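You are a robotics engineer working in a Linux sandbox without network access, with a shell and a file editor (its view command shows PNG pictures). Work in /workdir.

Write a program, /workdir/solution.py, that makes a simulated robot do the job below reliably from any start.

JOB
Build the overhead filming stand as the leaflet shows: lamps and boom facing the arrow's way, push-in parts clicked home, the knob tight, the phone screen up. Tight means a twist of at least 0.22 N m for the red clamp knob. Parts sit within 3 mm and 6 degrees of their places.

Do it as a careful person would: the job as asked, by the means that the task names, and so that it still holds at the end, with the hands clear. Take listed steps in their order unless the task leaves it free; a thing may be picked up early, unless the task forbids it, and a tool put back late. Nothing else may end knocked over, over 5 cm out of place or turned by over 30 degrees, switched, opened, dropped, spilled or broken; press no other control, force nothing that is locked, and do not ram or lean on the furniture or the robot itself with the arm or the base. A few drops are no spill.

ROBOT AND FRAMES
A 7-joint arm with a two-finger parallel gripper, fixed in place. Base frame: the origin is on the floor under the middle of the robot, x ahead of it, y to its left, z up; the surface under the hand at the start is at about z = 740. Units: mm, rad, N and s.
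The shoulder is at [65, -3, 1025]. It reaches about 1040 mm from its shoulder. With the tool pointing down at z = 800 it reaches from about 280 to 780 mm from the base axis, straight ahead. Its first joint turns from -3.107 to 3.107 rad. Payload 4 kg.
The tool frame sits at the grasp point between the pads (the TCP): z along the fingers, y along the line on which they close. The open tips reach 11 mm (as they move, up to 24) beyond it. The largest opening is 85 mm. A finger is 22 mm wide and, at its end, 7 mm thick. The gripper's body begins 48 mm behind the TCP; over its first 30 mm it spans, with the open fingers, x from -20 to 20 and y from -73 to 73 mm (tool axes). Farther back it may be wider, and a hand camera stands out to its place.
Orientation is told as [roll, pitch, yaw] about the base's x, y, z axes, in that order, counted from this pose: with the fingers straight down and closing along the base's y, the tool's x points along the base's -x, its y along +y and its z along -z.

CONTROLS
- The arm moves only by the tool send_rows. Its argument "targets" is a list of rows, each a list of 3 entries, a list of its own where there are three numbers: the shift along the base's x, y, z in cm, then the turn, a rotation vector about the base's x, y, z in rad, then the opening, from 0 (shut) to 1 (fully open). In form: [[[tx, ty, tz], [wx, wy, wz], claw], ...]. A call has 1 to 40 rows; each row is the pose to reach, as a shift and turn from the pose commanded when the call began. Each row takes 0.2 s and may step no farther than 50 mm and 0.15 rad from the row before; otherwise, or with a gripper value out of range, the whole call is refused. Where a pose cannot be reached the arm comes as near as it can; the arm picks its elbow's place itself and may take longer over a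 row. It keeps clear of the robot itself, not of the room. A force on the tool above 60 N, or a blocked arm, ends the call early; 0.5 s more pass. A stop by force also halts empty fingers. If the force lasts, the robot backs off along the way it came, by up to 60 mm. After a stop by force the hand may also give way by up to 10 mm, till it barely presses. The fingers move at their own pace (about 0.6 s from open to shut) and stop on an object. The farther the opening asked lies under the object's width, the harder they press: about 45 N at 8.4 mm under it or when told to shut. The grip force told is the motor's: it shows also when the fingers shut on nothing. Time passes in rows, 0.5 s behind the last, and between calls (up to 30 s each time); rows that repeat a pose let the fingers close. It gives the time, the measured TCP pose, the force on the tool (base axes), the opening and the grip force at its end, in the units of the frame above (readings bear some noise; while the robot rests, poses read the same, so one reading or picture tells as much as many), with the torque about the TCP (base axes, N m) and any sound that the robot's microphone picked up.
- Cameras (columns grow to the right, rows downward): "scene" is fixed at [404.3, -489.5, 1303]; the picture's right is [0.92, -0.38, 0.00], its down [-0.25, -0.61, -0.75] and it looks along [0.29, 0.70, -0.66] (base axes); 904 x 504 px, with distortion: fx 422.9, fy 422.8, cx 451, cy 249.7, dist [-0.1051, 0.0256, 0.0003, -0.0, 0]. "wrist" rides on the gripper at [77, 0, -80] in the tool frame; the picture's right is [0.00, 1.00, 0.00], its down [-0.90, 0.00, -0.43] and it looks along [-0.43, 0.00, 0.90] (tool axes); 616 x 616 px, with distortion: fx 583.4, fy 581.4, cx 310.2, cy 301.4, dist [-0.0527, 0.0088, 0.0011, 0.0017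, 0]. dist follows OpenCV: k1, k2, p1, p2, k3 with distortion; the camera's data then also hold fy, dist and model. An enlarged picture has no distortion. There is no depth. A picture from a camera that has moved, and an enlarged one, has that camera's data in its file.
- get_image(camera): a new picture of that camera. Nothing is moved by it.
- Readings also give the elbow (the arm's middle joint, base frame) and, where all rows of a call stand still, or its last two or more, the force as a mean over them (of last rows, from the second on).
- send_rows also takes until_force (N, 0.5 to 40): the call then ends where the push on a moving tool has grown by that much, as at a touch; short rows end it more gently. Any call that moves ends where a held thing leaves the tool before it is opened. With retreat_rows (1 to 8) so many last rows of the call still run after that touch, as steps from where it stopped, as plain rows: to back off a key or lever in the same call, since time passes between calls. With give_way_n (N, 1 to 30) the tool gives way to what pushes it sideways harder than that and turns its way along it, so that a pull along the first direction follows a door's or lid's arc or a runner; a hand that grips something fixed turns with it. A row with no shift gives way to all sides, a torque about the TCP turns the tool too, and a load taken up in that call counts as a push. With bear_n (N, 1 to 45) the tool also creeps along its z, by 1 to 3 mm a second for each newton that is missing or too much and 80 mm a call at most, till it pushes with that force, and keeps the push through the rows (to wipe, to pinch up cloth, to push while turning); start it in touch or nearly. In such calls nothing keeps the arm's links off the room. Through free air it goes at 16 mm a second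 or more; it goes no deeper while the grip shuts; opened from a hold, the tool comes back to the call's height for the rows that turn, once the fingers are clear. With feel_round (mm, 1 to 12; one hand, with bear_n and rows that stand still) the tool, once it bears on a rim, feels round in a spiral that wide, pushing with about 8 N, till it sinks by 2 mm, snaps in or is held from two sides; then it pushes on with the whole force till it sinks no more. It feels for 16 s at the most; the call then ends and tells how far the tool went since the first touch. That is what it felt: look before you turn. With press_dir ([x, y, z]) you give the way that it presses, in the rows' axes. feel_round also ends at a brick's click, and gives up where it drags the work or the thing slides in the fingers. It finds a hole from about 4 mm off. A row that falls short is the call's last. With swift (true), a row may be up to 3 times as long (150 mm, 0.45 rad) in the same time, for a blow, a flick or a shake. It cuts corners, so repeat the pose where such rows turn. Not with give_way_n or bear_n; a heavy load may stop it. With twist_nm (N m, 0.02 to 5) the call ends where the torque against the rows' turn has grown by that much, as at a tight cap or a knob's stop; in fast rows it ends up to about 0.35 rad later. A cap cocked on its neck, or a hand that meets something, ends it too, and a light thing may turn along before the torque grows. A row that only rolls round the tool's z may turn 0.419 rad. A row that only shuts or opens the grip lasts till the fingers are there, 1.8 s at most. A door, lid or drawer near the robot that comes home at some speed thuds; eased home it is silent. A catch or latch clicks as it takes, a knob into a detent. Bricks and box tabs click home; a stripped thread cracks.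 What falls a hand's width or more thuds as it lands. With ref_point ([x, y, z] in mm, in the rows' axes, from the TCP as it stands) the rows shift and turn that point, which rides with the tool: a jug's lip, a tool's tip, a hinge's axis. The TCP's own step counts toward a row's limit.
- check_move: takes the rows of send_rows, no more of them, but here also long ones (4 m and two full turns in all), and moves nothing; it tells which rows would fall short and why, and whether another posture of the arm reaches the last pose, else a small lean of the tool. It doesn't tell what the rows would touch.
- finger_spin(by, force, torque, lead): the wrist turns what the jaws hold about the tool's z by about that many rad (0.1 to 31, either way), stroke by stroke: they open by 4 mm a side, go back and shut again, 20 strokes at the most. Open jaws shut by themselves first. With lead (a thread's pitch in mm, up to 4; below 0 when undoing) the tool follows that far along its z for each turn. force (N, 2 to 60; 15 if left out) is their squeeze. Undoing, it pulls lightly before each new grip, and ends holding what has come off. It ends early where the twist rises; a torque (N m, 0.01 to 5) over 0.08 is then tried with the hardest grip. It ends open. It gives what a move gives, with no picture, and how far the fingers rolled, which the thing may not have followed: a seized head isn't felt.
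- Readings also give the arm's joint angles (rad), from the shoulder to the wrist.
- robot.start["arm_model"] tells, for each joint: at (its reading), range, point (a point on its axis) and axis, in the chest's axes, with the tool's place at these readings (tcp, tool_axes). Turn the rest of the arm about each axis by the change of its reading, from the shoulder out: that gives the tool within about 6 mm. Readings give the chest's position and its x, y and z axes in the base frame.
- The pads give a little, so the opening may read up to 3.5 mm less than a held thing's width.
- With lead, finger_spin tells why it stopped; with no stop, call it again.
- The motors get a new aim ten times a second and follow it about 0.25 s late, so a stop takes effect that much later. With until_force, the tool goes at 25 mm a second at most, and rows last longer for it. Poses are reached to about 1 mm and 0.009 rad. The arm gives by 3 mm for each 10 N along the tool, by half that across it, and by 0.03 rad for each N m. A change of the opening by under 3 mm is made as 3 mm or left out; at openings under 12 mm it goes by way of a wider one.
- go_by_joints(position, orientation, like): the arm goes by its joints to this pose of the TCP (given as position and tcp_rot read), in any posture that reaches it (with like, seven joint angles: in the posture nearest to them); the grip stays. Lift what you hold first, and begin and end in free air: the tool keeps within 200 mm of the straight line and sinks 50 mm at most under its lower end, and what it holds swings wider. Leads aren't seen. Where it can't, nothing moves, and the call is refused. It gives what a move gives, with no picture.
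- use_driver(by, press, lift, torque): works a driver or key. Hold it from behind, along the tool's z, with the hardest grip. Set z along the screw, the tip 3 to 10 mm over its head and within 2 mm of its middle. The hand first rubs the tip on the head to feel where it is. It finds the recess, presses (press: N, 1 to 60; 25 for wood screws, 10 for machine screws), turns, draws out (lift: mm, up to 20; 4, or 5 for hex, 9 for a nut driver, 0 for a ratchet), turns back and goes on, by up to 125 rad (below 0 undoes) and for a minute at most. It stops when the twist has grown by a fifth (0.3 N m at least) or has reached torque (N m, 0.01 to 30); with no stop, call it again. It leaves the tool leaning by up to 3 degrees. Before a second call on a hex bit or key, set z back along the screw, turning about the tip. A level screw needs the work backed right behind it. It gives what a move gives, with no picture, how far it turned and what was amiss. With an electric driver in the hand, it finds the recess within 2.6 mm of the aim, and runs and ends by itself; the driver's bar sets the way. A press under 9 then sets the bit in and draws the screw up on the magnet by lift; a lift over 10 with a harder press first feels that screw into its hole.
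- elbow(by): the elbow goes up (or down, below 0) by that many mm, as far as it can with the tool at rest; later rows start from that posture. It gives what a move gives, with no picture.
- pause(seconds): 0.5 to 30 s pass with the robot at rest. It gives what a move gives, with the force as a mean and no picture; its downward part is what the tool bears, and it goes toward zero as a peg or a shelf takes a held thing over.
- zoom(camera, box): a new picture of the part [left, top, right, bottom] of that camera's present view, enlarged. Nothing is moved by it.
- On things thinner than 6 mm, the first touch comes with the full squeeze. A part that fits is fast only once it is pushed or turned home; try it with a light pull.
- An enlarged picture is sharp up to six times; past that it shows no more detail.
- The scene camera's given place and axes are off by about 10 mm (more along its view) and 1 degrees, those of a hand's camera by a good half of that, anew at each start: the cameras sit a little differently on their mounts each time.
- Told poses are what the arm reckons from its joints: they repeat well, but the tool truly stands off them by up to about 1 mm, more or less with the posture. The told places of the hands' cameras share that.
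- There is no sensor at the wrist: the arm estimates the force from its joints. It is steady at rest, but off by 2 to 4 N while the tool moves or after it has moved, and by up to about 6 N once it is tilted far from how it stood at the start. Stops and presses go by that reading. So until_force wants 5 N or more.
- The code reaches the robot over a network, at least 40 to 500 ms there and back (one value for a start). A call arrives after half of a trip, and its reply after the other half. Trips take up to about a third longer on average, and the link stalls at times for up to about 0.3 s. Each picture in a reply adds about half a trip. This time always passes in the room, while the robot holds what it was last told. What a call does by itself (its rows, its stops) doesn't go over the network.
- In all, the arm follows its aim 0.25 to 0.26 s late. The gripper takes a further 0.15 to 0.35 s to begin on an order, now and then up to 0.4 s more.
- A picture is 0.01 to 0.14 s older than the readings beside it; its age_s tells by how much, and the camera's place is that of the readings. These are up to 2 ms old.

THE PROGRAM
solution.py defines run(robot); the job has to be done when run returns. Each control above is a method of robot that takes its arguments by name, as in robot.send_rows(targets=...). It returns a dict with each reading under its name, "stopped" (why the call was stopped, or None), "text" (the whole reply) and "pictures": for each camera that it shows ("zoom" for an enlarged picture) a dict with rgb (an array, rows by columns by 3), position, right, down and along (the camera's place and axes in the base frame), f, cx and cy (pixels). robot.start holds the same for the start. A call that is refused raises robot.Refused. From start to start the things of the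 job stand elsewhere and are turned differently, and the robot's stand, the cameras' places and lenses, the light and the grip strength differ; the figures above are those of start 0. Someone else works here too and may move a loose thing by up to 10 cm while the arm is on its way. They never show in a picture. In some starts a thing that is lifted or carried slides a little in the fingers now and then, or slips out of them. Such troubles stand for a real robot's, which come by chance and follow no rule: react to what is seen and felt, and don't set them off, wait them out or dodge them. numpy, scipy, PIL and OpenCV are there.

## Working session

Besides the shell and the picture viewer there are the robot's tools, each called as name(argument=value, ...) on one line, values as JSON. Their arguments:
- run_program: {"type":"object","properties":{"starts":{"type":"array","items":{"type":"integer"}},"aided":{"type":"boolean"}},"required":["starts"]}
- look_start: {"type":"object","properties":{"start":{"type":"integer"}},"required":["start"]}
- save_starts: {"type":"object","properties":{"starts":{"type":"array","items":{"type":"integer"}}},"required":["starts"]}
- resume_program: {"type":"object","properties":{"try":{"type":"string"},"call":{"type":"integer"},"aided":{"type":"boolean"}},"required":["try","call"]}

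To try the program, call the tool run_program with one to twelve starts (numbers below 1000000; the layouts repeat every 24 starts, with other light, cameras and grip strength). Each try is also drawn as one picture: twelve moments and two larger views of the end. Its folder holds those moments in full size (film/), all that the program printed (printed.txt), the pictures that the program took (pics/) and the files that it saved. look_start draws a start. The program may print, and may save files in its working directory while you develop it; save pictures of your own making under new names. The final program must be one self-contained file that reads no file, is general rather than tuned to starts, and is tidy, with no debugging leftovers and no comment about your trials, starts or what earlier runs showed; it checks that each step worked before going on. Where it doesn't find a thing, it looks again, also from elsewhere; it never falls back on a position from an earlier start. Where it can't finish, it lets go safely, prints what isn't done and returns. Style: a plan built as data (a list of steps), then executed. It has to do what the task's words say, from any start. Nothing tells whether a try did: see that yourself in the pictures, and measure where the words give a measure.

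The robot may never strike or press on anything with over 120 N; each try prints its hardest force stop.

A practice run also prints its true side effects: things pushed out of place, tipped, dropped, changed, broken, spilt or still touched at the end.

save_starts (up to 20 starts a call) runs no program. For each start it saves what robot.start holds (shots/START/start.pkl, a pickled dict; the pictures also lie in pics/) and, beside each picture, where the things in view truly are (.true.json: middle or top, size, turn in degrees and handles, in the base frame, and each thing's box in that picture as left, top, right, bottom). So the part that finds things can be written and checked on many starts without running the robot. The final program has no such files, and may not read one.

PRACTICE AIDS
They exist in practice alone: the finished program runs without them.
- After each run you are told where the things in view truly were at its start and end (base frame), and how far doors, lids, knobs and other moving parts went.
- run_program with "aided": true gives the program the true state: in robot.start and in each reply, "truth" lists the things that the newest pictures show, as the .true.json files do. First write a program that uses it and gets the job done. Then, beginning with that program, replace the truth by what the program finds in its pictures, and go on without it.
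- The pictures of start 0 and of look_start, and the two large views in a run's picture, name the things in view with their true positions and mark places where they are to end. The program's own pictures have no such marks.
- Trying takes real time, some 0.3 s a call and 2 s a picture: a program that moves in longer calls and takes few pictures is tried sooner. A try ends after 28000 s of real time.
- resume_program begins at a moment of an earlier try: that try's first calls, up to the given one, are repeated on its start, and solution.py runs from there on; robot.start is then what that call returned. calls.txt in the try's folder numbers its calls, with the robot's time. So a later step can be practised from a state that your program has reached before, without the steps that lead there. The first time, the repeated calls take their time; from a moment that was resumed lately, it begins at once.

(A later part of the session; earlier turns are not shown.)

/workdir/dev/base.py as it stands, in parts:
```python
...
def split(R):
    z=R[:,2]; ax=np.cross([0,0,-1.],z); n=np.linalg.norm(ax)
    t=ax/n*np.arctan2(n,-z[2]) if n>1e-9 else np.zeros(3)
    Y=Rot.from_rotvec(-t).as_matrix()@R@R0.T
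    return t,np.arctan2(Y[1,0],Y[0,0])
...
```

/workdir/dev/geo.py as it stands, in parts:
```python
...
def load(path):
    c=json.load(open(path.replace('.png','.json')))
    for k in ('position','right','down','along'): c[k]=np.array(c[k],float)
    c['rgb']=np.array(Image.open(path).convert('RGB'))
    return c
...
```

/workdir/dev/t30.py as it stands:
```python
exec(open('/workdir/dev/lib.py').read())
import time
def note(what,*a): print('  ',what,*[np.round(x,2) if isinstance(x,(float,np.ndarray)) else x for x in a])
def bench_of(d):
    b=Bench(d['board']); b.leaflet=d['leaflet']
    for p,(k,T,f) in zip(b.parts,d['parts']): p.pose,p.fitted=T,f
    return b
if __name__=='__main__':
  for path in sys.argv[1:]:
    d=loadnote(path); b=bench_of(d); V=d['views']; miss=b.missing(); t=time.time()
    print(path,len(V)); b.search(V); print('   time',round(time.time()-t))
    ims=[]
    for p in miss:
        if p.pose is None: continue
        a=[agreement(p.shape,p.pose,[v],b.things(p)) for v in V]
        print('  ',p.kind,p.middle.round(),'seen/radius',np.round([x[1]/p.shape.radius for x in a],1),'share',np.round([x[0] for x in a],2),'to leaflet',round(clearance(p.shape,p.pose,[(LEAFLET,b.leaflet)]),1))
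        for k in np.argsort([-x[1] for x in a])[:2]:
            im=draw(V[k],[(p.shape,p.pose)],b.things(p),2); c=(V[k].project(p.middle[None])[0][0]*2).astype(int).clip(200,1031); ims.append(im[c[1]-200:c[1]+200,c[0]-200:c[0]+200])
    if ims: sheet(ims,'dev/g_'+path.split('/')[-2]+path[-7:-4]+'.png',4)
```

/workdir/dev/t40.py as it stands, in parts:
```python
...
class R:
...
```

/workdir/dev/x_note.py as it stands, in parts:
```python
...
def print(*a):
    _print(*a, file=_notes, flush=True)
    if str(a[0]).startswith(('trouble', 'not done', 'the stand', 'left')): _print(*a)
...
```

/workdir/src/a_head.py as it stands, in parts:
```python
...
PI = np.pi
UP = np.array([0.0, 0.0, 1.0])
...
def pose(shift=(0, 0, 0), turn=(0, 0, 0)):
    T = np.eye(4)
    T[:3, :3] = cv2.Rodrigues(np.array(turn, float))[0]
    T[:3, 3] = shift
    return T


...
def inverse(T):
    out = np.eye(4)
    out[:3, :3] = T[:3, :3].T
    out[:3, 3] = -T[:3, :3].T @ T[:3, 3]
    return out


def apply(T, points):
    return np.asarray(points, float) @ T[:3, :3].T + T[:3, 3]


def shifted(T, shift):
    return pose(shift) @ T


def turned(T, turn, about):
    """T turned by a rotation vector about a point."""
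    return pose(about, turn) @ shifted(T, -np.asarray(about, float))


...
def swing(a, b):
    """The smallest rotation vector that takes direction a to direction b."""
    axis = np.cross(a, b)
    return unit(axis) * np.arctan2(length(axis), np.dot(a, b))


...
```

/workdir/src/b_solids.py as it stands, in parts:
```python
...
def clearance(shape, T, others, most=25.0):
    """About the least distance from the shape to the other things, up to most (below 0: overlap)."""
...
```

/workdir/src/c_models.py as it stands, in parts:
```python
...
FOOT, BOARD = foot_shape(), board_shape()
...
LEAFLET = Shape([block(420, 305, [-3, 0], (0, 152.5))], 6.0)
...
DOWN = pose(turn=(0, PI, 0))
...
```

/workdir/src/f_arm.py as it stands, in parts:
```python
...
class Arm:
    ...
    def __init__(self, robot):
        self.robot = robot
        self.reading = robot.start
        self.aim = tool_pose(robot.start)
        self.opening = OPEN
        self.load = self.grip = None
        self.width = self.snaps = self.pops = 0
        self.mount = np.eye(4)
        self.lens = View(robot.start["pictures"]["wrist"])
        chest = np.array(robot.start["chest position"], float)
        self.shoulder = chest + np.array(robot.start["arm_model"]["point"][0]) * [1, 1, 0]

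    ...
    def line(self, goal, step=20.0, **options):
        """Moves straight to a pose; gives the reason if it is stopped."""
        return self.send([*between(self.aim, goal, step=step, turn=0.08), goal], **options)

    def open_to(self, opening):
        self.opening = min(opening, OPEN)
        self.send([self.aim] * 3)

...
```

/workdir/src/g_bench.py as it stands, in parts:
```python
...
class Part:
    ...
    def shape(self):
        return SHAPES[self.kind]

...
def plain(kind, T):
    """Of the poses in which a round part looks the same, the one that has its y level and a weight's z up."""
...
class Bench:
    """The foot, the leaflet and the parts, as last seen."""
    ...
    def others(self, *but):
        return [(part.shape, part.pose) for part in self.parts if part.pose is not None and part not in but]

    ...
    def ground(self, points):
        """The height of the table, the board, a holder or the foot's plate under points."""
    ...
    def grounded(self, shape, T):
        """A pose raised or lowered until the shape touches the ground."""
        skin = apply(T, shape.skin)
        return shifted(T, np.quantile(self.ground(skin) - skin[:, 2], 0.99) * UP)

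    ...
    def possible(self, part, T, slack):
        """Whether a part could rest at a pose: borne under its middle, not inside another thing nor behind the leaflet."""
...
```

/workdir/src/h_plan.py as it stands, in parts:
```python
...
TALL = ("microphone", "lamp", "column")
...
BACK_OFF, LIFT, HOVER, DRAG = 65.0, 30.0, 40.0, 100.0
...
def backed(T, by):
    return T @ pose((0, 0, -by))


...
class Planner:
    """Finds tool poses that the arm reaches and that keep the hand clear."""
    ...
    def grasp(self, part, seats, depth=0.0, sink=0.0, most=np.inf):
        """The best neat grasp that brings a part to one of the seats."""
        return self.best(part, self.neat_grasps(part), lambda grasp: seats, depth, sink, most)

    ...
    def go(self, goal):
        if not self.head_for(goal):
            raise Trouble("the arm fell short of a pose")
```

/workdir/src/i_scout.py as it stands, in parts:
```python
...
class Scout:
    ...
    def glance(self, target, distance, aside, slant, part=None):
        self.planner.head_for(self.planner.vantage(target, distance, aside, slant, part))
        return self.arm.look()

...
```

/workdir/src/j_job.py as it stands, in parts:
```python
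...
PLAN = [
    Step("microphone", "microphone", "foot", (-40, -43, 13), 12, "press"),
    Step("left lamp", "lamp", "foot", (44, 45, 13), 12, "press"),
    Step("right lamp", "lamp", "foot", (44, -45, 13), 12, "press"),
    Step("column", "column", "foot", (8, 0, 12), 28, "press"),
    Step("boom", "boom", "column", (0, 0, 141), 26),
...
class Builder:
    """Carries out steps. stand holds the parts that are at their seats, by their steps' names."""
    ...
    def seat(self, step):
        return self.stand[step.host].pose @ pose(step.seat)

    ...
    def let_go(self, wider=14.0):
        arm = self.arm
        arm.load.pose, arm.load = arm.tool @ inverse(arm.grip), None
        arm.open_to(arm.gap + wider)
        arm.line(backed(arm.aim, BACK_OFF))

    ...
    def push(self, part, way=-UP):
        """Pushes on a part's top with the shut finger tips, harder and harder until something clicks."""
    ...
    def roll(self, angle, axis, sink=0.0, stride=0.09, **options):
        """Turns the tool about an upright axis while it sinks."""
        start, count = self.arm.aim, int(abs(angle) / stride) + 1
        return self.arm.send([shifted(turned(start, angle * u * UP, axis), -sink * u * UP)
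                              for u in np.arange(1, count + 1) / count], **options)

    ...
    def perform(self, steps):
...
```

```bash
cd /workdir; python3 - <<'E'
import re,glob,collections
import numpy as np
for what in ('before grasp','in hand'):
    vals=collections.defaultdict(list)
    for d in sorted(glob.glob('runs/03[0-4]_start*')+glob.glob('runs/040_start*')):
        try: L=open(d+'/notes.txt').read().split('\n')
        except: continue
        for i,l in enumerate(L):
            m=re.match(r'\s*\[(\d+)\] '+what+r' (\w+) m (\S+)',l)
            if m:
                vals[m[2]].append(float(m[3]))
                if float(m[3])<(0.58 if what[0]=='b' else 0.5): print(d[5:],l[:75],'|',L[i+1][:50])
    for k,v in vals.items(): print(what,k,len(v),np.percentile(v,[0,2,10,50]).round(2))
E
grep -v "^      >" runs/040_start125/notes.txt | sed -n '/STEP 5/,/STEP 6/p' | cut -c1-200;  grep -v "^      >" runs/040_start121/notes.txt | sed -n '/STEP 5/,/STEP 6/p' | cut -c1-200
```

```text
033_start85   [73] before grasp weight m 0.15 d [ 0.1  -0.47 -0.03] [-0. -0. -0.] at [5 | trouble: the weight is not where it was
033_start88   [25] before grasp lamp m 0.54 d [ 0.27 -0.82 -0.13] [ 0.3  0.7 -0.2] at [ |   [26] in hand lamp m 0.77 d [-0.22  0.29 -0.88] [
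033_start89   [41] before grasp boom m 0.03 d [ 0.11 -0.09 -0.01] [-0.  -0.1  0.4] at [ | trouble: the boom is not where it was
033_start92   [89] before grasp cradle m 0.46 d [ 0.05 -0.74 -0.65] [ 0.4 -0.2 -0.1] at |   [90] in hand cradle m 0.74 d [ 2.87 -0.75 -1.17]
034_start102   [13] before grasp lamp m 0.54 d [ 0.63  1.01 -0.04] [ 1.2 -0.8  0.5] at [ |   [14] in hand lamp m 0.75 d [ 0.17 -1.36 -1.42] [
034_start102   [22] before grasp lamp m 0.56 d [-0.73  0.12 -0.34] [ 0.8 -0.1 -1.4] at [ |   [23] in hand lamp m 0.71 d [-3.2  -3.28 -1.89] [
034_start106   [22] before grasp lamp m 0.56 d [0.33 0.11 0.23] [ 0.1 -0.4 -0.4] at [739 |   [23] in hand lamp m 0.76 d [-1.45 -0.42 -1.52] [
034_start97   [26] before grasp lamp m 0.54 d [-1.09  0.47  0.13] [ 0.5  0.4 -0.5] at [ |   [27] in hand lamp m 0.75 d [ 5.57  0.08 -5.45] [
034_start98   [24] before grasp lamp m 0.56 d [0.43 0.16 0.13] [-0.1 -0.5 -0.3] at [719 |   [25] in hand lamp m 0.77 d [-0.85 -0.48 -0.41] [
040_start121   [26] before grasp lamp m 0.56 d [-0.15  0.33 -0.08] [ 0.4 -0.1  0.2] at [ |   [27] in hand lamp m 0.79 d [ 8.91  0.02 -8.31] [
040_start122   [20] before grasp lamp m 0.57 d [-0.1   1.02 -0.19] [0.7 0.1 0. ] at [719 |   [21] in hand lamp m 0.80 d [-1.04 -1.   -0.49] [
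040_start124   [16] before grasp lamp m 0.54 d [-1.03 -0.8   0.05] [-0.2  0.9 -0.2] at [ |   [17] in hand lamp m 0.75 d [-1.43 -0.85  0.06] [
040_start126   [40] before grasp boom m 0.36 d [ 0.43  1.39 -0.2 ] [ 0.   0.1 -0. ] at [ |   [41] in hand boom m 0.45 d [ 6.31 -0.52 -1.21] [
040_start131   [22] before grasp lamp m 0.31 d [0.25 0.21 0.24] [ 0.1 -0.1  0.8] at [680 | trouble: the lamp is not where it was
040_start131   [62] before grasp weight m 0.08 d [-0.46 -0.05 -0.04] [ 0.  -0.  -0.1] at | trouble: the weight is not where it was
before grasp knob 40 [0.66 0.74 0.78 0.81]
before grasp microphone 40 [0.6  0.62 0.66 0.72]
before grasp lamp 82 [0.31 0.54 0.56 0.71]
before grasp cradle 42 [0.46 0.64 0.71 0.74]
before grasp column 36 [0.69 0.72 0.75 0.79]
before grasp boom 39 [0.03 0.28 0.73 0.79]
before grasp weight 98 [0.08 0.64 0.75 0.84]
before grasp phone 39 [0.82 0.83 0.85 0.87]
034_start102   [45] in hand boom m 0.48 d [ 0.21  0.04 -0.26] [ 0.1 -0.6 -0. ] at [  85. |   [46] host column m 0.49 d [-0.2  -0.24  0.24] [ 
034_start104   [30] in hand lamp m 0.00 d [0. 0. 0.] [0. 0. 0.] at [ 530.92 -101.89  763 |   misfit 0.43 0.97 0.0
034_start105   [29] in hand lamp m 0.10 d [-0.09 -4.41  8.37] [-4.8  0.1  0. ] at [530.3 |       > 162 t 438.7 {'until_force': 7} F [0.2, 1.3
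034_start105   [30] in hand lamp m 0.00 d [0. 0. 0.] [0. 0. 0.] at [529.57  -0.97 764.52 |   misfit 0.59 1.92 0.0
040_start126   [41] in hand boom m 0.45 d [ 6.31 -0.52 -1.21] [ 0.   0.1 -0.2] at [  91. |   [42] host column m 0.70 d [-0.09 -0.3   0.07] [-
040_start126   [43] in hand boom m 0.37 d [0.16 0.06 0.38] [-0.  -0.3  0.1] at [  85.02  |   [44] host column m 0.05 d [ 0.11 -0.16 -0.01] [0
040_start126   [45] in hand boom m 0.32 d [-0.84 -0.29  0.27] [ 0.2 -2.1 -0.3] at [  84. |   [46] host column m 0.04 d [ 0.47  0.06 -0.  ] [-
040_start126   [47] in hand boom m 0.38 d [0.94 0.3  1.94] [ 0.  -1.7  0.2] at [  85.01  |   [48] host column m 0.02 d [ 0.09  0.   -0.  ] [ 
040_start126   [49] in hand boom m 0.32 d [0.39 0.11 0.67] [ 0.  -0.7  0.1] at [  85.1   |   [50] host column m 0.05 d [-0.28  0.01  0.01] [-
040_start126   [51] in hand boom m 0.32 d [0.09 0.01 0.78] [-0.1 -1.1  0.1] at [  84.74  |   [52] host column m 0.05 d [-0.11  0.15  0.  ] [-
040_start126   [53] in hand boom m 0.33 d [ 0.12 -0.01  0.16] [-0.  -0.2 -0. ] at [  84. |   [54] host column m 0.07 d [ 1.57 -0.   -0.03] [0
040_start126   [55] in hand boom m 0.32 d [ 0.06 -0.01  0.07] [-0.  -0.1  0. ] at [  84. |   [56] host column m 0.04 d [-0.15  0.12  0.01] [-
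040_start126   [57] in hand boom m 0.31 d [0.01 0.01 0.49] [ 0.  -0.7  0. ] at [  84.98  |   [58] host column m 0.05 d [ 0.52  0.12 -0.02] [-
040_start126   [59] in hand boom m 0.34 d [0.27 0.03 0.76] [-0.  -0.1  0. ] at [ 476.19  |       > 221 t 449.6 {'until_force': 6} F [-1.3, 2.
040_start128   [28] in hand lamp m 0.48 d [-0.06  0.36  0.1 ] [0.5 0.1 0. ] at [ 529.35  |   [29] host foot m 0.11 d [ 0.05  0.54 -0.11] [0. 
040_start128   [30] in hand lamp m 0.00 d [0. 0. 0.] [0. 0. 0.] at [ 530.12 -101.62  763 |   misfit 0.82 0.83 0.0
040_start129   [32] in hand lamp m 0.39 d [-0.1   1.85 -0.33] [ 0.   0.2 -0. ] at [528.4 |   [33] host foot m 0.47 d [-0.04  0.22 -0.23] [-0.
in hand knob 112 [0.71 0.72 0.73 0.76]
in hand microphone 119 [0.55 0.63 0.68 0.73]
in hand lamp 230 [0.   0.44 0.72 0.78]
in hand cradle 113 [0.71 0.72 0.75 0.78]
in hand column 108 [0.72 0.78 0.8  0.84]
in hand boom 118 [0.31 0.32 0.57 0.81]
in hand weight 228 [0.74 0.79 0.85 0.92]
in hand phone 108 [0.79 0.8  0.82 0.86]
STEP 5 knob after call 195 t 399.0 wall 789 cpu 64 {'send_rows': 410, 'get_image': 92, 'zoom': 52}
  [48] locate knob m 0.65 d [0.28 0.28 1.09] [ 0.  -0.   0.2] at [401.63 127.4  741.24] rpy [-0.  -0.   7.1]
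  grasp cost 0.00 w 40.6 skew 0.00 open 60.6 grip [-0.   -0.   26.48] rpy [ 0.  0. 45.]
  [49] before grasp knob m 0.84 d [-0.38  0.6   0.13] [ 0.4 -0.3 -0.1] at [401.25 128.   741.37] rpy [  0.4   0.3 -83. ]
  [50] in hand knob m 0.77 d [0.71 0.59 3.07] [ 0.4 -0.5 -0.1] at [601.91  59.21 972.85] rpy [  0.7   0.2 -90.2]
  [51] host column m 0.89 d [0.03 0.25 0.05] [-0. -0. -0.] at [626.65  34.04 762.71] rpy [  0.2  -0.1 -90. ]
  [52] in hand knob m 0.78 d [-0.2  -0.18  0.3 ] [-0.2  0.1 -0. ] at [625.97  33.54 934.65] rpy [  0.1  -0.1 -90.1]
  [53] host column m 0.39 d [-0.08  0.29  0.03] [0. 0. 0.] at [626.57  34.33 762.74] rpy [  0.2  -0.1 -89.9]
  lowered 4.94
  [54] in hand knob m 0.76 d [-0.19 -0.16  0.29] [ 0.1 -0.1  0.1] at [626.27  34.74 929.37] rpy [  0.3   0.  -90.1]
  [55] host column m 0.41 d [-0.07  0.04  0.03] [-0.  0. -0.] at [626.51  34.37 762.77] rpy [  0.2  -0.1 -90. ]
  misfit 0.28 5.6 0.0
  twists [] -0.9
  stroke -0.02 0 [-0.03  0.62  5.2 ] [-0.2, -0.2, -1.3] 52.5
  twists [ 0.03  0.06 -0.02  0.04  0.01] 5.4
  stroke 0.03 0 [-0.03  0.32  4.3 ] [-0.3, 0.1, -0.5] 52.5
  twists [-0.01 -0.14 -0.13 -0.06  0.09  0.05  0.21  0.12  0.12 -0.06 -0.07 -0.02  0.02  0.01  0.    0.08 -0.08  0.06  0.03] 5.0
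  stroke 0.01 0 [-0.03  0.52  3.9 ] [0.1, 1.2, -1.3] 52.5
  twists [ 0.    0.08  0.12  0.03 -0.01  0.02 -0.04  0.03  0.11  0.03  0.13  0.08 -0.02  0.08 -0.03  0.06  0.07 -0.04] 4.2
  stroke 0.03 0 [0.17 0.42 3.9 ] [-0.5, 0.7, -1.6] 52.8
  twists [-0.01  0.1  -0.02  0.16  0.13  0.02  0.18  0.2   0.21  0.16  0.19  0.07  0.06  0.01  0.13  0.09  0.02  0.08  0.06  0.05  0.07  0.02 -0.07 -0.08] 4.1
  stroke 0.04 0 [0.37 0.62 3.8 ] [-0.4, 0.5, -1.5] 52.8
  twists [-0.02  0.12  0.06  0.    0.08  0.18  0.08 -0.01  0.03  0.05 -0.1   0.   -0.06  0.03  0.15 -0.04  0.12  0.02  0.02 -0.04] 6.4
  stroke 0.03 0 [0.37 0.62 4.2 ] [-1.0, 0.2, 0.2] 52.8
  twists [ 0.04 -0.02  0.1   0.11  0.01  0.01  0.13 -0.01  0.03  0.21  0.14  0.03 -0.09  0.03  0.09  0.04  0.1  -0.1  -0.02  0.05] 5.4
  stroke 0.04 0 [0.37 0.62 4.2 ] [-0.5, 0.8, -1.2] 52.8
  twists [ 0.11  0.18  0.12  0.03  0.06  0.12  0.14  0.08  0.02  0.22  0.15  0.06 -0.02 -0.06  0.12 -0.04  0.03 -0.02  0.1   0.08  0.1   0.08] 6.5
  stroke 0.06 0 [0.37 0.42 4.3 ] [-0.6, 0.7, 0.3] 52.8
  twists [ 0.05  0.09  0.    0.01  0.04  0.1   0.06  0.15 -0.08  0.15  0.   -0.05  0.03 -0.06 -0.08 -0.09 -0.08  0.04] 5.7
  stroke 0.03 0 [0.57 0.32 4.3 ] [0.5, 1.5, -0.2] 52.8
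  twists [-0.03  0.06  0.    0.17  0.23  0.18  0.23  0.25  0.24  0.25  0.27  0.39  0.54] 5.3
  stroke 0.5 0 [0.17 0.52 4.2 ] [-0.1, 1.4, -1.2] 52.8
  [56] inspect knob m 0.61 d [ 0.53 -0.42 -5.74] [-0.1  0.6 -9.1] at [626.8   34.32 923.63] rpy [ -0.3  -0.2 -99.2]
  [57] stand boom m 0.82 d [ 0.14 -0.22 -0.94] [-2.8 -0.  -0.5] at [626.62  34.32 904.18] rpy [  0.4   0.2 -90.4]
  result 0.77 -0.14 0.01
STEP 6 lower weight after call 425 t 769.4 wall 1425 cpu 68 {'send_rows': 1026, 'get_image': 100, 'zoom': 58, 'elbow': 2}
STEP 5 knob after call 217 t 421.7 wall 835 cpu 74 {'send_rows': 446, 'get_image': 100, 'zoom': 44}
  [52] locate knob m 0.63 d [ 0.16 -0.02 -0.12] [ 0.   0.  -0.3] at [634.72 245.11 750.45] rpy [ 0.  -0.  -0.4]
  grasp cost 0.00 w 40.6 skew 0.00 open 60.6 grip [-0.   -0.   26.48] rpy [ 0.  0. 45.]
  [53] before grasp knob m 0.81 d [-0.    0.67 -0.45] [ 0.1 -0.2  0.5] at [634.71 245.78 750.  ] rpy [  0.2   0.1 -90. ]
  [54] in hand knob m 0.75 d [0.88 0.73 2.32] [-0.  -0.1 -0.1] at [600.47  60.93 972.63] rpy [  0.3  -0.1 -90.1]
  [55] host column m 0.69 d [-0.28 -0.15  0.15] [ 0. -0. -0.] at [624.85  35.61 762.7 ] rpy [  0.    0.  -89.9]
  [56] in hand knob m 0.78 d [ 0.05  0.04 -0.06] [ 0.  -0.1 -0.1] at [624.56  35.72 934.12] rpy [ -0.    0.2 -89.7]
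  [57] host column m 0.38 d [-0.28  0.04 -0.02] [ 0.  0. -0.] at [624.57  35.65 762.68] rpy [  0.    0.  -89.9]
  lowered 5.1
  [58] in hand knob m 0.77 d [-0.04 -0.02  0.06] [-0.  -0.1  0.1] at [624.77  35.6  929.06] rpy [  0.3   0.1 -89.6]
  [59] host column m 0.39 d [-0.02 -0.14 -0.  ] [0. 0. 0.] at [624.55  35.51 762.67] rpy [  0.    0.  -89.9]
  misfit 0.27 5.38 0.0
  twists [] 2.2
  stroke -0.04 0 [ 0.61 -0.71  3.26] [-0.6, 0.7, -0.3] 52.9
  twists [-0.13 -0.21] 7.4
  stroke 0.02 0 [1.61 0.49 3.76] [-1.9, -0.6, 0.3] 52.6
  twists [-0.11 -0.18] 7.3
  stroke -0.03 0 [1.61 0.19 2.56] [-1.5, -1.0, 0.0] 52.9
  twists [-0.1  -0.16 -0.06 -0.05 -0.02 -0.04 -0.15 -0.14] 5.1
  stroke -0.08 0 [ 1.21 -0.01  1.86] [-1.2, 0.6, -0.6] 52.6
  twists [-0.04 -0.04  0.11  0.    0.06  0.   -0.04 -0.03  0.    0.06  0.07  0.07  0.06  0.02 -0.05  0.    0.04 -0.01] 5.8
  stroke 0.03 0 [1.41 0.59 2.06] [-2.6, 0.0, -0.8] 52.9
  twists [-0.01 -0.05 -0.05 -0.01  0.06  0.1  -0.04  0.05 -0.01  0.04 -0.01  0.03  0.02  0.07 -0.09  0.09  0.01  0.04] 6.0
  stroke 0.05 0 [1.51 0.79 1.56] [-1.6, 0.3, -0.2] 52.9
  twists [ 0.    0.04  0.1  -0.05 -0.01  0.   -0.11  0.07 -0.04 -0.08  0.01  0.03  0.18  0.08  0.15  0.07  0.05  0.07  0.15  0.  ] 7.8
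  stroke 0.02 0 [1.71 1.29 1.76] [-1.1, 0.5, 0.8] 52.9
  twists [ 0.05  0.09  0.03  0.09 -0.06  0.03  0.02  0.1   0.14  0.03  0.    0.13 -0.03  0.07 -0.04 -0.09  0.07 -0.05] 4.9
  stroke 0.03 0 [1.41 0.89 1.66] [-1.1, -0.6, -1.3] 52.9
  twists [-0.02 -0.02 -0.04  0.12  0.03 -0.01 -0.03 -0.04  0.02  0.12  0.04 -0.03  0.06  0.03  0.08 -0.07  0.11  0.03] 5.0
  stroke 0.02 0 [1.41 0.99 1.56] [-1.4, 0.0, -1.0] 52.9
  twists [ 0.01 -0.01 -0.05 -0.04  0.2   0.22  0.26  0.37  0.49] 8.4
  stroke 0.39 0 [1.11 0.39 2.46] [-2.2, 0.3, 0.3] 52.9
  [60] inspect knob m 0.60 d [ 0.32  0.18 -5.8 ] [-0.6  0.5 -2.5] at [625.09  35.79 923.25] rpy [ -0.2  -0.5 -92.1]
  [61] stand boom m 0.83 d [ 0.47 -0.33 -1.41] [-3.1 -0.3 -0.6] at [624.92  35.7  903.43] rpy [  0.3   0.1 -90.4]
  result 0.64 -0.42 0.01
STEP 6 lower weight after call 401 t 719.8 wall 1330 cpu 78 {'send_rows': 924, 'get_image': 107, 'zoom': 49, 'elbow': 2}
```

```bash
cd /workdir; ls -t dev | head -30; cat dev/lib.py; cat dev/t40.py; nproc; ls shots | tr '\n' ' '
```

```text
x_deep.py
lint.py
t55.py
t54.py
t53.py
e61.py
t52.py
t51.py
e60.py
t50.py
build.py
t35.py
t49.py
t48.py
x_note.py
t47.py
t46.py
x_pop.py
t45.py
t44.py
t43.py
o1.txt
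o2.txt
t41.py
t42.py
t40.py
t36.py
t13.py
t34.py
m1.png
import glob,json,pickle,sys,os
import numpy as np
np.set_printoptions(precision=3,suppress=True,linewidth=160)
from PIL import Image
for _f in sorted(glob.glob('/workdir/src/*.py')): exec(compile(open(_f).read(),_f,'exec'))
def loadpic(path):
    c=json.load(open(path.replace('.png','.json')))
    c['rgb']=np.array(Image.open(path).convert('RGB'))
    return c
def draw(view,items,others=(),scale=1,colour=(0,255,0),img=None):
    im=cv2.resize(view.rgb,None,fx=scale,fy=scale,interpolation=cv2.INTER_CUBIC) if img is None else img
    for sh,T in items:
        p,a,s=visible_edges(sh,T,view,others,5000)
        if len(p)==0: continue
        for q in view.project(apply(T,p))[0]:
            cv2.circle(im,tuple(int(x) for x in np.round(((q+.5)*scale-.5)*16)),10,colour,-1,cv2.LINE_AA,4)
    return im
def sheet(ims,out,cols=3,w=None):
    if w: ims=[cv2.resize(i,(w,int(i.shape[0]*w/i.shape[1])),interpolation=cv2.INTER_AREA) for i in ims]
    H=max(i.shape[0] for i in ims);W=max(i.shape[1] for i in ims);n=(len(ims)+cols-1)//cols
    M=np.zeros((H*n,W*cols,3),np.uint8)
    for k,i in enumerate(ims): M[k//cols*H:k//cols*H+i.shape[0],k%cols*W:k%cols*W+i.shape[1]]=i
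    Image.fromarray(M).save(out)
def show(T): return f"{T[:3,3].round(2)} rpy {Rotation.from_matrix(T[:3,:3]).as_euler('xyz',degrees=True).round(2)}"
def fitdims(make,dims,cases,free=None,reaches=(2,1.2,.7,.4,.3,.2,.2),others=(),slack=None):
    """cases: list of [T, views]; joint fit of dims and poses"""
    dims=dict(dims); free=free or list(dims); d0=dict(dims)
    for reach in reaches:
        sh=make(**dims)
        every=lambda s:[x for so in s.solids for x in (so,*so.holes)]
        ends=lambda s:[np.vstack(c) for c in zip(*(x.edges[:2] for x in every(s)))]
        a,b=ends(sh); Ds=[]
        for k in free:
            a2,b2=ends(make(**{**dims,k:dims[k]+.01})); Ds.append(((a2-a)/.01,(b2-b)/.01))
        nf=len(free); n=nf+6*len(cases); A=np.zeros((n,n)); B=np.zeros(n)
        A[range(nf),range(nf)]=1/2.**2; B[:nf]=[(d0[k]-dims[k])/4 for k in free]
        for ci,c in enumerate(cases):
            T=c[0]; about=apply(T,sh.middle); o=nf+6*ci
            A[range(o,o+6),range(o,o+6)]+=1/np.array(c[2] if len(c)>2 else [10,10,10,.2,.2,.2])**2
            for v in c[1]:
                e=visible_edges(sh,T,v,others,3000)
                if len(e[0])<6: continue
                P,N,off,w=edge_terms(v,T,e,reach)
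                u=(((e[0][:,None]-a)*(b-a)).sum(2)/((b-a)**2).sum(1).clip(1e-9)).clip(0,1)
                dist=np.linalg.norm(a+u[...,None]*(b-a)-e[0][:,None],axis=2); j=dist.argmin(1); u=u[np.arange(len(j)),j][:,None]
                J=np.zeros((len(P),n)); Nl=N@T[:3,:3]
                for i,(da,db) in enumerate(Ds): J[:,i]=((da[j]*(1-u)+db[j]*u)*Nl).sum(1)
                J[:,o:o+6]=slopes(P,N,about)
                A+=J.T@(J*w[:,None]); B+=J.T@(off*w)
        x=np.linalg.solve(A,B); sd=np.sqrt(np.diag(np.linalg.inv(A)))
        for i,k in enumerate(free): dims[k]+=x[i]
        for ci,c in enumerate(cases): c[0]=nudged(c[0],x[nf+6*ci:nf+6*ci+6],apply(c[0],sh.middle))
    print({k:f'{dims[k]:.2f}±{sd[i]:.2f}' for i,k in enumerate(free)})
    return dims
def loadsurvey(path):
    d=pickle.load(open(path,'rb')); d['mount']=np.eye(4); d['views']={}
    for e in d['log']:
        K=e['K']; T=e['told']
        v=View(dict(f=K[0,0],fy=K[1,1],cx=K[0,2],cy=K[1,2],rgb=cv2.imdecode(e['jpg'],1),position=T[:3,3],right=T[:3,0],down=T[:3,1],along=T[:3,2]),d['mount'],[(finger_shape(round(e['gap'])),T@inverse(d['camera']))])
        v.tool=e['tool']; d['views'].setdefault(e['kind'],[]).append(v)
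    return d
def loadnote(path):
    d=pickle.load(open(path,'rb')); V=[]
    for K,T,tool,gap,jpg in d['views']:
        V.append(View(dict(f=K[0,0],fy=K[1,1],cx=K[0,2],cy=K[1,2],rgb=cv2.imdecode(jpg,1),position=T[:3,3],right=T[:3,0],down=T[:3,1],along=T[:3,2]),d['mount'],[(finger_shape(round(gap)),tool)]))
    d['views']=V
    return d
exec(open('/workdir/dev/t30.py').read().split("if __name__")[0])
class R:
    def __init__(s,n): s.start=pickle.load(open(f'shots/{n}/start.pkl','rb'))
def scene(path):
    d=loadnote(path) if '/n' in path else pickle.load(open(path,'rb'))
    b=bench_of(d); arm=Arm(R(0)); arm.aim=d['aim']; arm.opening=d['opening']; arm.reading=dict(arm.reading,finger_gap=d['gap']); arm.reading['joint angles']=[0]*6+[arm.roll(arm.aim)]
    return d,b,arm,Planner(arm,b)
def who(b,shape,T,part=None,most=20):
    names={id(BOARD):'board',id(LEAFLET):'leaflet',id(TABLE):'table',id(WALL):'wall',id(EASEL):'easel',**{id(v):k for k,v in SHAPES.items()}}
    return {names[id(s)]:round(c,1) for s,U in b.obstacles(part) for c in [clearance(shape,T,[(s,U)],most)] if c<most}
if __name__=='__main__':
    d,b,arm,pl=scene('runs/020_start12/n025.pkl'); p=b.parts[d['index']]
    print(show(p.pose),show(b.leaflet),show(b.board))
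    for g in pl.neat_grasps(p):
        T=p.pose@g.grip
        if T[2,2]<-.25 and arm.spare(T)>-15 and g.hold.width==36:
            print(g.hold.centre,T[:3,2].round(2),T[:3,0].round(2),T[:3,3].round(),'spare',[round(arm.spare(U)) for U in (T,backed(T,BACK_OFF),shifted(T,LIFT*UP))],who(b,hand_shape(56),T,p),round(clearance(hand_shape(56),T,[(p.shape,p.pose)]),1),pl.taking(p,g))
2
0 1 10 11 110 12 13 134 14 15 16 17 18 19 2 20 21 22 23 24 25 26 27 28 29 3 30 31 32 33 34 35 36 37 38 39 4 40 41 42 43 44 45 46 48 5 50 57 6 60 62 7 8 86 9 
```

```bash
cd /workdir; for f in t30 t35 t49 t50 t52 t54 t55; do echo "--- $f"; head -c 1300 dev/$f.py; echo; done
```

```text
--- t30
exec(open('/workdir/dev/lib.py').read())
import time
def note(what,*a): print('  ',what,*[np.round(x,2) if isinstance(x,(float,np.ndarray)) else x for x in a])
def bench_of(d):
    b=Bench(d['board']); b.leaflet=d['leaflet']
    for p,(k,T,f) in zip(b.parts,d['parts']): p.pose,p.fitted=T,f
    return b
if __name__=='__main__':
  for path in sys.argv[1:]:
    d=loadnote(path); b=bench_of(d); V=d['views']; miss=b.missing(); t=time.time()
    print(path,len(V)); b.search(V); print('   time',round(time.time()-t))
    ims=[]
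    for p in miss:
        if p.pose is None: continue
        a=[agreement(p.shape,p.pose,[v],b.things(p)) for v in V]
        print('  ',p.kind,p.middle.round(),'seen/radius',np.round([x[1]/p.shape.radius for x in a],1),'share',np.round([x[0] for x in a],2),'to leaflet',round(clearance(p.shape,p.pose,[(LEAFLET,b.leaflet)]),1))
        for k in np.argsort([-x[1] for x in a])[:2]:
            im=draw(V[k],[(p.shape,p.pose)],b.things(p),2); c=(V[k].project(p.middle[None])[0][0]*2).astype(int).clip(200,1031); ims.append(im[c[1]-200:c[1]+200,c[0]-200:c[0]+200])
    if ims: sheet(ims,'dev/g_'+path.split('/')[-2]+path[-7:-4]+'.png',4)

--- t35
exec(open('/workdir/dev/lib.py').read())
import time
def note(*a): pass
C=pickle.load(open('dev/calib.pkl','rb'))
class R:
    def __init__(s,n): s.start=pickle.load(open(f'shots/{n}/start.pkl','rb'))
def world(s):
    F,m,L=C[s]; b=Bench(F); b.leaflet=L; arm=Arm(R(s)); pl=Planner(arm,b)
    for p,(k,T) in zip(b.parts[1:],pickle.load(open(f'dev/bench{s}.pkl','rb'))[-10:]): p.pose=T
    return b,arm,pl
def tell(pl,p,g):
    T=p.pose@g.grip
    return f"cost {g.cost:.2f} w{g.hold.width} open {g.opening} skew {g.skew:.2f} aside {g.aside:.0f} z {T[:3,2].round(2)} x {T[:3,0].round(2)} pad at {apply(g.grip,(0,0,tip_reach(g.hold.width))).round()} spare {pl.arm.spare(T):.0f}"
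if __name__=='__main__':
    b,arm,pl=world(0); p=[q for q in b.parts if q.kind=='lamp' and q.pose[2,2]<.5][0]
    [q for q in b.parts if q.kind=='lamp' and q.pose[2,2]>.5][0].pose=b.board@pose((44,45,13))
    t=time.time(); G=list(pl.rough_grasps(p,8,np.random.default_rng(int(sys.argv[1])))); print(time.time()-t)
    for g in G: print(tell(pl,p,g),'take',np.round(pl.taking(p,g)[0],2))

--- t49
exec(open('/workdir/dev/t35.py').read().split("if __name__")[0])
from scipy.optimize import minimize
b,arm,pl=world(0); p=[q for q in b.parts if q.kind=='lamp' and q.pose[2,2]<.5][0]
[q for q in b.parts if q.kind=='lamp' and q.pose[2,2]>.5][0].pose=b.board@pose((44,45,13))
hold=HOLDS['lamp'][int(sys.argv[1])]
names={id(BOARD):'board',id(LEAFLET):'leaflet',id(TABLE):'table',id(WALL):'wall',id(EASEL):'easel',**{id(v):k for k,v in SHAPES.items()}}
obs=[(s,U) for s,U in b.obstacles(p) if names[id(s)] in('leaflet','table','easel')]
sheetp=apply(b.leaflet,LEAFLET.skin[LEAFLET.skin[:,2]>-1])
best=[]
for yaw in hold.yaws:
  for tilt in np.arange(-3,3,.1):
    sq=hold.grip(yaw,tilt); T=p.pose@sq
    if abs(T[2,2]+.6)<.04 and T[0,2]>0 and T[2,0]>0: best.append(sq)
sq=best[0]; grasp_at,_=pl.easing(p,hold,sq)
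def margins(x,op=85):
    g,bite=grasp_at(x,op); tool=p.pose@g.grip; hand=hand_shape(op); M={}
    M['bite']=bite-3; M['reach']=min(arm.spare(T) for T in (tool,shifted(tool,LIFT*UP)))+3
    way=[backed(tool,k) for k in np.linspace(0,65,7)]
    M['own']=min(clearance(hand,T,[(p.shape,p.pose)],10) for T in way[:4])
    for s,U in obs:
        M[names[id(s)]]=min(clearance(hand,T,[(s,U)],10) for T in way)
    M['leaflet']=min(M['leaflet'],min(distances(apply(inverse(T),sheetp),hand,10).min
--- t50
exec(open('/workdir/dev/t40.py').read().split("if __name__=='__main__':\n    d,b")[0])
exec(open('/workdir/dev/t35.py').read().split("if __name__")[0].split("import time")[1]); import time
b,arm,pl=world(0); p=[q for q in b.parts if q.kind=='lamp' and q.pose[2,2]<.5][0]
q=[q for q in b.parts if q.kind=='lamp' and q.pose[2,2]>.5][0]; q.pose=b.board@pose((44,45,13)); q.fitted=True
q=b.parts[-1]; q.pose=b.board@pose((-40,-43,13)); q.fitted=True
arm.reading=dict(arm.reading,t=float(sys.argv[1]))
def move(T):
    r=pl.route(T); print('  route',len(r),'room',round(pl.room(r),1)); arm.aim=T; arm.reading['joint angles']=[0]*6+[arm.roll(T)]
for aside in (-1.4,-.25):
    try:
        T=pl.vantage(p.middle,380,aside,.6,p); C=T@CAMERA; print('vantage',C[:3,3].round(),C[:3,2].round(2)); move(T)
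    except Trouble as e: print(e)
t=time.time(); g=pl.parking(p); print(time.time()-t, tell(pl,p,g), show(g.seat))
arm.opening=g.opening; move(backed(p.pose@g.grip,BACK_OFF))
arm.load,arm.grip,arm.opening=p,g.held,0; arm.reading['finger_gap']=g.hold.width; arm.aim=shifted(p.pose@g.grip,LIFT*UP)
print(who(b,p.shape,arm.aim@inverse(arm.grip),p),who(b,hand_shape(36),arm.aim,p))
move(shifted(g.seat@g.held,HOVER*UP))

--- t52
exec(open('/workdir/dev/t40.py').read().split("if __name__=='__main__':\n    d,b")[0])
exec(open('/workdir/dev/t35.py').read().split("if __name__")[0].split("import time")[1]); import time
d,b,arm,pl=scene('runs/031_start24/n029.pkl'); p=b.parts[d['index']]; p.pose=d['T']
hold=SPARE_HOLDS['lamp'][0]; dice=np.random.default_rng(int(sys.argv[1]))
n=0
while n<10:
    square=hold.grip(dice.choice(hold.yaws),dice.uniform(-PI,PI)); tool=p.pose@square
    if not(tool[2,2]<-.4 and abs(tool[2,1])<.3 and tool[0,2]>.6 and tool[1,2]<.1): continue
    n+=1
    grasp_at,lacks=pl.easing(p,hold,square); step=dice.normal(0,(4,4,4,8,4,4))*.3+np.array([0,36*np.sign(tool[1,1]),-6,0,0,0])
    for opening in (85,):
        r=least_squares(lambda more: lacks(step+more,opening),np.zeros(6),x_scale=4.0,max_nfev=100,ftol=0.0005); step=step+r.x
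        g,bite=grasp_at(step,opening); print(tell(pl,p,g),'take',np.round(pl.taking(p,g)[0],2),'bite',round(bite,1),'res',round(r.cost,2),{k:round(float(v),1) for k,v in enumerate(r.fun) if v>.3})

--- t54
exec(open('/workdir/dev/t40.py').read().split("if __name__=='__main__':\n    d,b")[0])
d,b,arm,pl=scene(sys.argv[1]); p=b.parts[d['index']]; p.pose=d['T']
skin=apply(p.pose,p.shape.skin); top=skin[skin[:,2]>skin[:,2].max()-1].mean(0); print(top,np.ptp(skin[:,2]),show(b.leaflet))
for a in round_about(12):
    way=DRAG*spin(a)[:3,0]; print(way,[who(b,p.shape,shifted(p.pose,s*way+5*UP),p,3) for s in (.25,.5,1)],clearance(p.shape,shifted(p.pose,way),b.delicate(p),70))
R=[]
for yaw,tilt,side in itertools.product(round_about(72), TILTS[12:-12], (1, -1)):
    T = pose(top) @ spin(yaw) @ pose(turn=(0, tilt, 0)) @ DOWN
    T = T @ pose((11 * np.sign(T[2, 0]), side * (OPEN / 2 + 4), -tip_reach(OPEN)))
    if arm.spare(T)>-2 and T[1,3]>top[1]: R.append((min(clearance(hand_shape(85),U,b.obstacles(p),10) for U in (T,shifted(T,LIFT*UP))),yaw,tilt,T))
for c,yaw,tilt,T in sorted(R,key=lambda r:-r[0])[:8]: print(round(c,1),T[:3,2],T[:3,0],arm.spare(T),arm.spare(shifted(T,LIFT*UP)),who(b,hand_shape(85),T,p),who(b,hand_shape(85),shifted(T,LIFT*UP),p))

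--- t55
exec(open('/workdir/dev/t40.py').read().split("if __name__=='__main__':\n    d,b")[0])
d,b,arm,pl=scene('runs/033_start91/n001.pkl'); V=d['views']
d0,b0,_,_=scene('runs/033_start91/state0.pkl')
for k in (1,2): b.parts[k].pose=b0.parts[k].pose
p=b.parts[3]; T=b0.parts[3].pose
U=b.board@pose((328,-20,9))
ims=[]
for X in (T,b.at_rest(p,U,V)[0]):
    print(show(X),merit(p.shape,X,V,b.things(p)),[np.round(agreement(p.shape,X,[v],b.things(p)),2) for v in V],colouring(p.shape,X,V,b.things(p)))
    ims+=[draw(v,[(p.shape,X)],b.things(p)) for v in V if agreement(p.shape,X,[v],b.things(p))[1]>20][:3]
sheet(ims,'/tmp/s.png',3,480)
old=b.at_rest
def spy(*a,**k):
    r=old(*a,**k); print('  ',apply(r[0],p.shape.middle).round(),round(r[1],2)); return r
b.at_rest=spy
maps=[edge_maps(v,b.things(),5) for v in V]
rough=guesses('phone',[0],b.tiles(V),V,maps,b.ground,4)
b.best_fit(p,rough,V,10)
```

```bash
cd /workdir; cat > dev/dry.py <<'E'
"""Dry run of the planning on mixed layouts: dry.py first last"""
exec(open('/workdir/dev/t40.py').read().split("if __name__=='__main__':\n    d,b")[0])
import time
LOG=[]
def note(what,*a):
    if what in('park','drag'): LOG.append(f"{what}:{a[0]}:"+('-' if not a[1] else f"{a[1].cost:.1f}" if what=='park' else 'y'))
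    if what=='grasp' and (a[0] is None or a[0].cost>1.5): LOG.append('grasp:'+('-' if not a[0] else f'{a[0].cost:.1f}'))
STATES=[pickle.load(open(f,'rb')) for f in sorted(glob.glob('runs/033_start*/state0.pkl')+glob.glob('runs/034_start*/state0.pkl'))]
def layout(seed):
    r=np.random.default_rng(seed); base=STATES[r.integers(len(STATES))]
    b=Bench(base['board']); b.leaflet=base['leaflet']
    for k in r.permutation(np.arange(1,11)):
        p=b.parts[k]
        for _ in range(500):
            d=STATES[r.integers(len(STATES))]; c=[T for kind,T,f in d['parts'] if kind==p.kind and T is not None]
            if not c: continue
            T=b.board@inverse(d['board'])@c[r.integers(len(c))]
            flat=T[2,2]>.999 and abs(T[2,3]-b.ground(T[None,:3,3])[0])<3 and p.kind!='phone' and clearance(p.shape,shifted(T,3*UP),[(BOARD,b.board)],5)>1.5
            if flat:
                h=b.ground(T[None,:3,3])[0]
                T=turned(shifted(T,np.r_[r.normal(0,15,2),0]),r.uniform(-PI,PI)*(0.1 if p.kind=='boom' else 1)*UP,apply(T,p.shape.middle))
                low=apply(T,p.shape.corners); g=b.ground(low)
                if (g>h+.5).any() or abs(b.ground(T[None,:3,3])[0]-h)>.5: continue
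            if clearance(p.shape,T,b.others(p),10)>4 and clearance(p.shape,T,[(LEAFLET,b.leaflet)],10)>(3 if flat else -3) and b.possible(p,T,7):
                p.pose=T; break
        assert p.pose is not None,p.kind
    return b,base
class DryArm(Arm):
    def send(self,poses,**o):
        T=poses[-1]; q=self.reading['joint angles'][6]
        q+=np.unwrap([self.roll(U) for U in (self.aim,*poses)])[-1]-self.roll(self.aim)
        self.aim=T
        self.reading=dict(self.reading,position=T[:3,3],tcp_rot=Rotation.from_matrix(T[:3,:3]@DOWN[:3,:3].T).as_euler('xyz'),t=self.reading['t']+len(poses)*.2+1,finger_gap=self.opening or (self.width if self.load else 0))
        self.reading['joint angles']=[0]*6+[q]
    def raise_elbow(self): pass
    def look(self,*a): pass
    def bear(self,force,rows,way=-UP,slide=0*UP,**o): self.send([shifted(self.aim,slide)]); self.snaps=9
class DryScout(Scout):
    def __init__(s,arm,b): s.arm,s.bench,s.planner=arm,b,Planner(arm,b)
    def locate(s,part):
        for aside in (-1.4,-.25): s.glance(part.middle,380,aside,.6,part)
        return True
class Dry(Builder):
    def close_on(s,part,grasp):
        arm,s.grasp=s.arm,grasp; arm.opening=grasp.opening
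        s.planner.go(backed(part.pose@grasp.grip,BACK_OFF)); arm.line(part.pose@grasp.grip)
        arm.load,arm.width,arm.grip=part,grasp.hold.width,grasp.held; arm.open_to(0)
    def measure(s,*a): s.arm.load.pose=s.arm.aim@inverse(s.arm.grip); return True
    def set_down(s,seat):
        p=s.arm.load; Builder.set_down(s,seat); T=seat
        if abs(T[2,2])<.99 and p.kind not in TALL: T=turned(T,swing(T[:3,2],UP),apply(T,p.shape.middle))
        p.pose=plain(p.kind,s.bench.grounded(p.shape,T))
    def insert(s,step):
        over=shifted(s.seat(step)@s.arm.grip,(step.depth+HOVER)*UP)
        s.planner.go(over if step.host=='foot' else over@pose((0,35,0))); s.arm.line(s.seat(step)@s.arm.grip)
    def press(s,step,part): part.pose=s.seat(step); s.push(part)
    def screw(s,step,part): s.let_go()
    def secure(s): return True
    def confirm(s,step,part,slack=0):
        part.pose=s.seat(step); part.fitted=True; s.stand[step.name]=part
        for aside in (-1.4,-.25): s.scout.glance(part.middle,300,aside,.8,part)
        return True
def dry(seed):
    b,base=layout(seed); arm=DryArm(R(0)); arm.shoulder=base['shoulder']; arm.aim=base['aim']; arm.reading=dict(arm.reading); arm.reading['joint angles']=[0]*6+[arm.roll(arm.aim)]; arm.send([arm.aim])
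    B=Dry(DryScout(arm,b)); del LOG[:]; t=time.time(); fails=0
    for k,step in enumerate(PLAN):
        for attempt in range(3):
            try: B.perform(PLAN[k:]); break
            except Trouble as e:
                LOG.append(f'<{step.name}: {e}{" (loaded)" if arm.load else ""}>')
                pickle.dump(dict(board=b.board,leaflet=b.leaflet,parts=[(p.kind,p.pose,p.fitted) for p in b.parts],aim=arm.aim,opening=arm.opening,gap=arm.gap,load=arm.load and b.parts.index(arm.load),grip=arm.grip),open(f'dev/dry_{seed}.pkl','wb'))
                if arm.load: return print(seed,'FAIL',round(time.time()-t),*LOG,flush=True)
        else: return print(seed,'FAIL',round(time.time()-t),*LOG,flush=True)
    print(seed,'ok',round(time.time()-t),*LOG,flush=True)
if __name__=='__main__':
    for seed in range(int(sys.argv[1]),int(sys.argv[2])): dry(seed)
E
export OMP_NUM_THREADS=1 OPENBLAS_NUM_THREADS=1; (timeout 550 python3 dev/dry.py 0 40 > dev/dry_a.txt 2>&1 &) ; timeout 550 python3 dev/dry.py 40 80 > dev/dry_b.txt 2>&1; cat dev/dry_a.txt dev/dry_b.txt
```

```text
0 ok 7
1 ok 7
2 ok 14 grasp:2.3
3 ok 7
4 ok 32 grasp:3.6 park:lamp:-
5 ok 6
6 ok 12 park:weight:0.0
7 ok 8
8 ok 8
9 ok 11
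10 ok 33 park:weight:0.5
11 ok 8
12 ok 6
13 ok 6
40 ok 7
41 ok 8
42 FAIL 68 grasp:2.8 park:microphone:- grasp:- park:lamp:1.7 grasp:- park:lamp:1.7 grasp:- park:lamp:1.7 grasp:- park:lamp:1.7 grasp:- park:lamp:1.7 grasp:- park:lamp:1.7 <left lamp: no way to take the lamp> grasp:- park:lamp:1.7 grasp:- park:lamp:1.7 grasp:- park:lamp:1.7 grasp:- park:lamp:1.7 grasp:- park:lamp:1.7 grasp:- park:lamp:1.7 <left lamp: no way to take the lamp> grasp:- park:lamp:1.7 grasp:- park:lamp:1.7 grasp:- park:lamp:1.7 grasp:- park:lamp:1.7 grasp:- park:lamp:1.7 grasp:- park:lamp:1.7 <left lamp: no way to take the lamp>
43 ok 58 park:weight:0.8 grasp:- park:lamp:- drag:lamp:y
44 ok 36 park:weight:0.0 grasp:- park:lamp:- drag:lamp:y grasp:2.9 park:lamp:-
45 ok 234 park:knob:0.0 park:weight:0.0 park:weight:- park:weight:- park:weight:- park:weight:- park:weight:0.0
46 ok 8 park:weight:0.0
47 ok 57 grasp:4.0 park:column:-
48 ok 27 grasp:3.8 park:lamp:-
```

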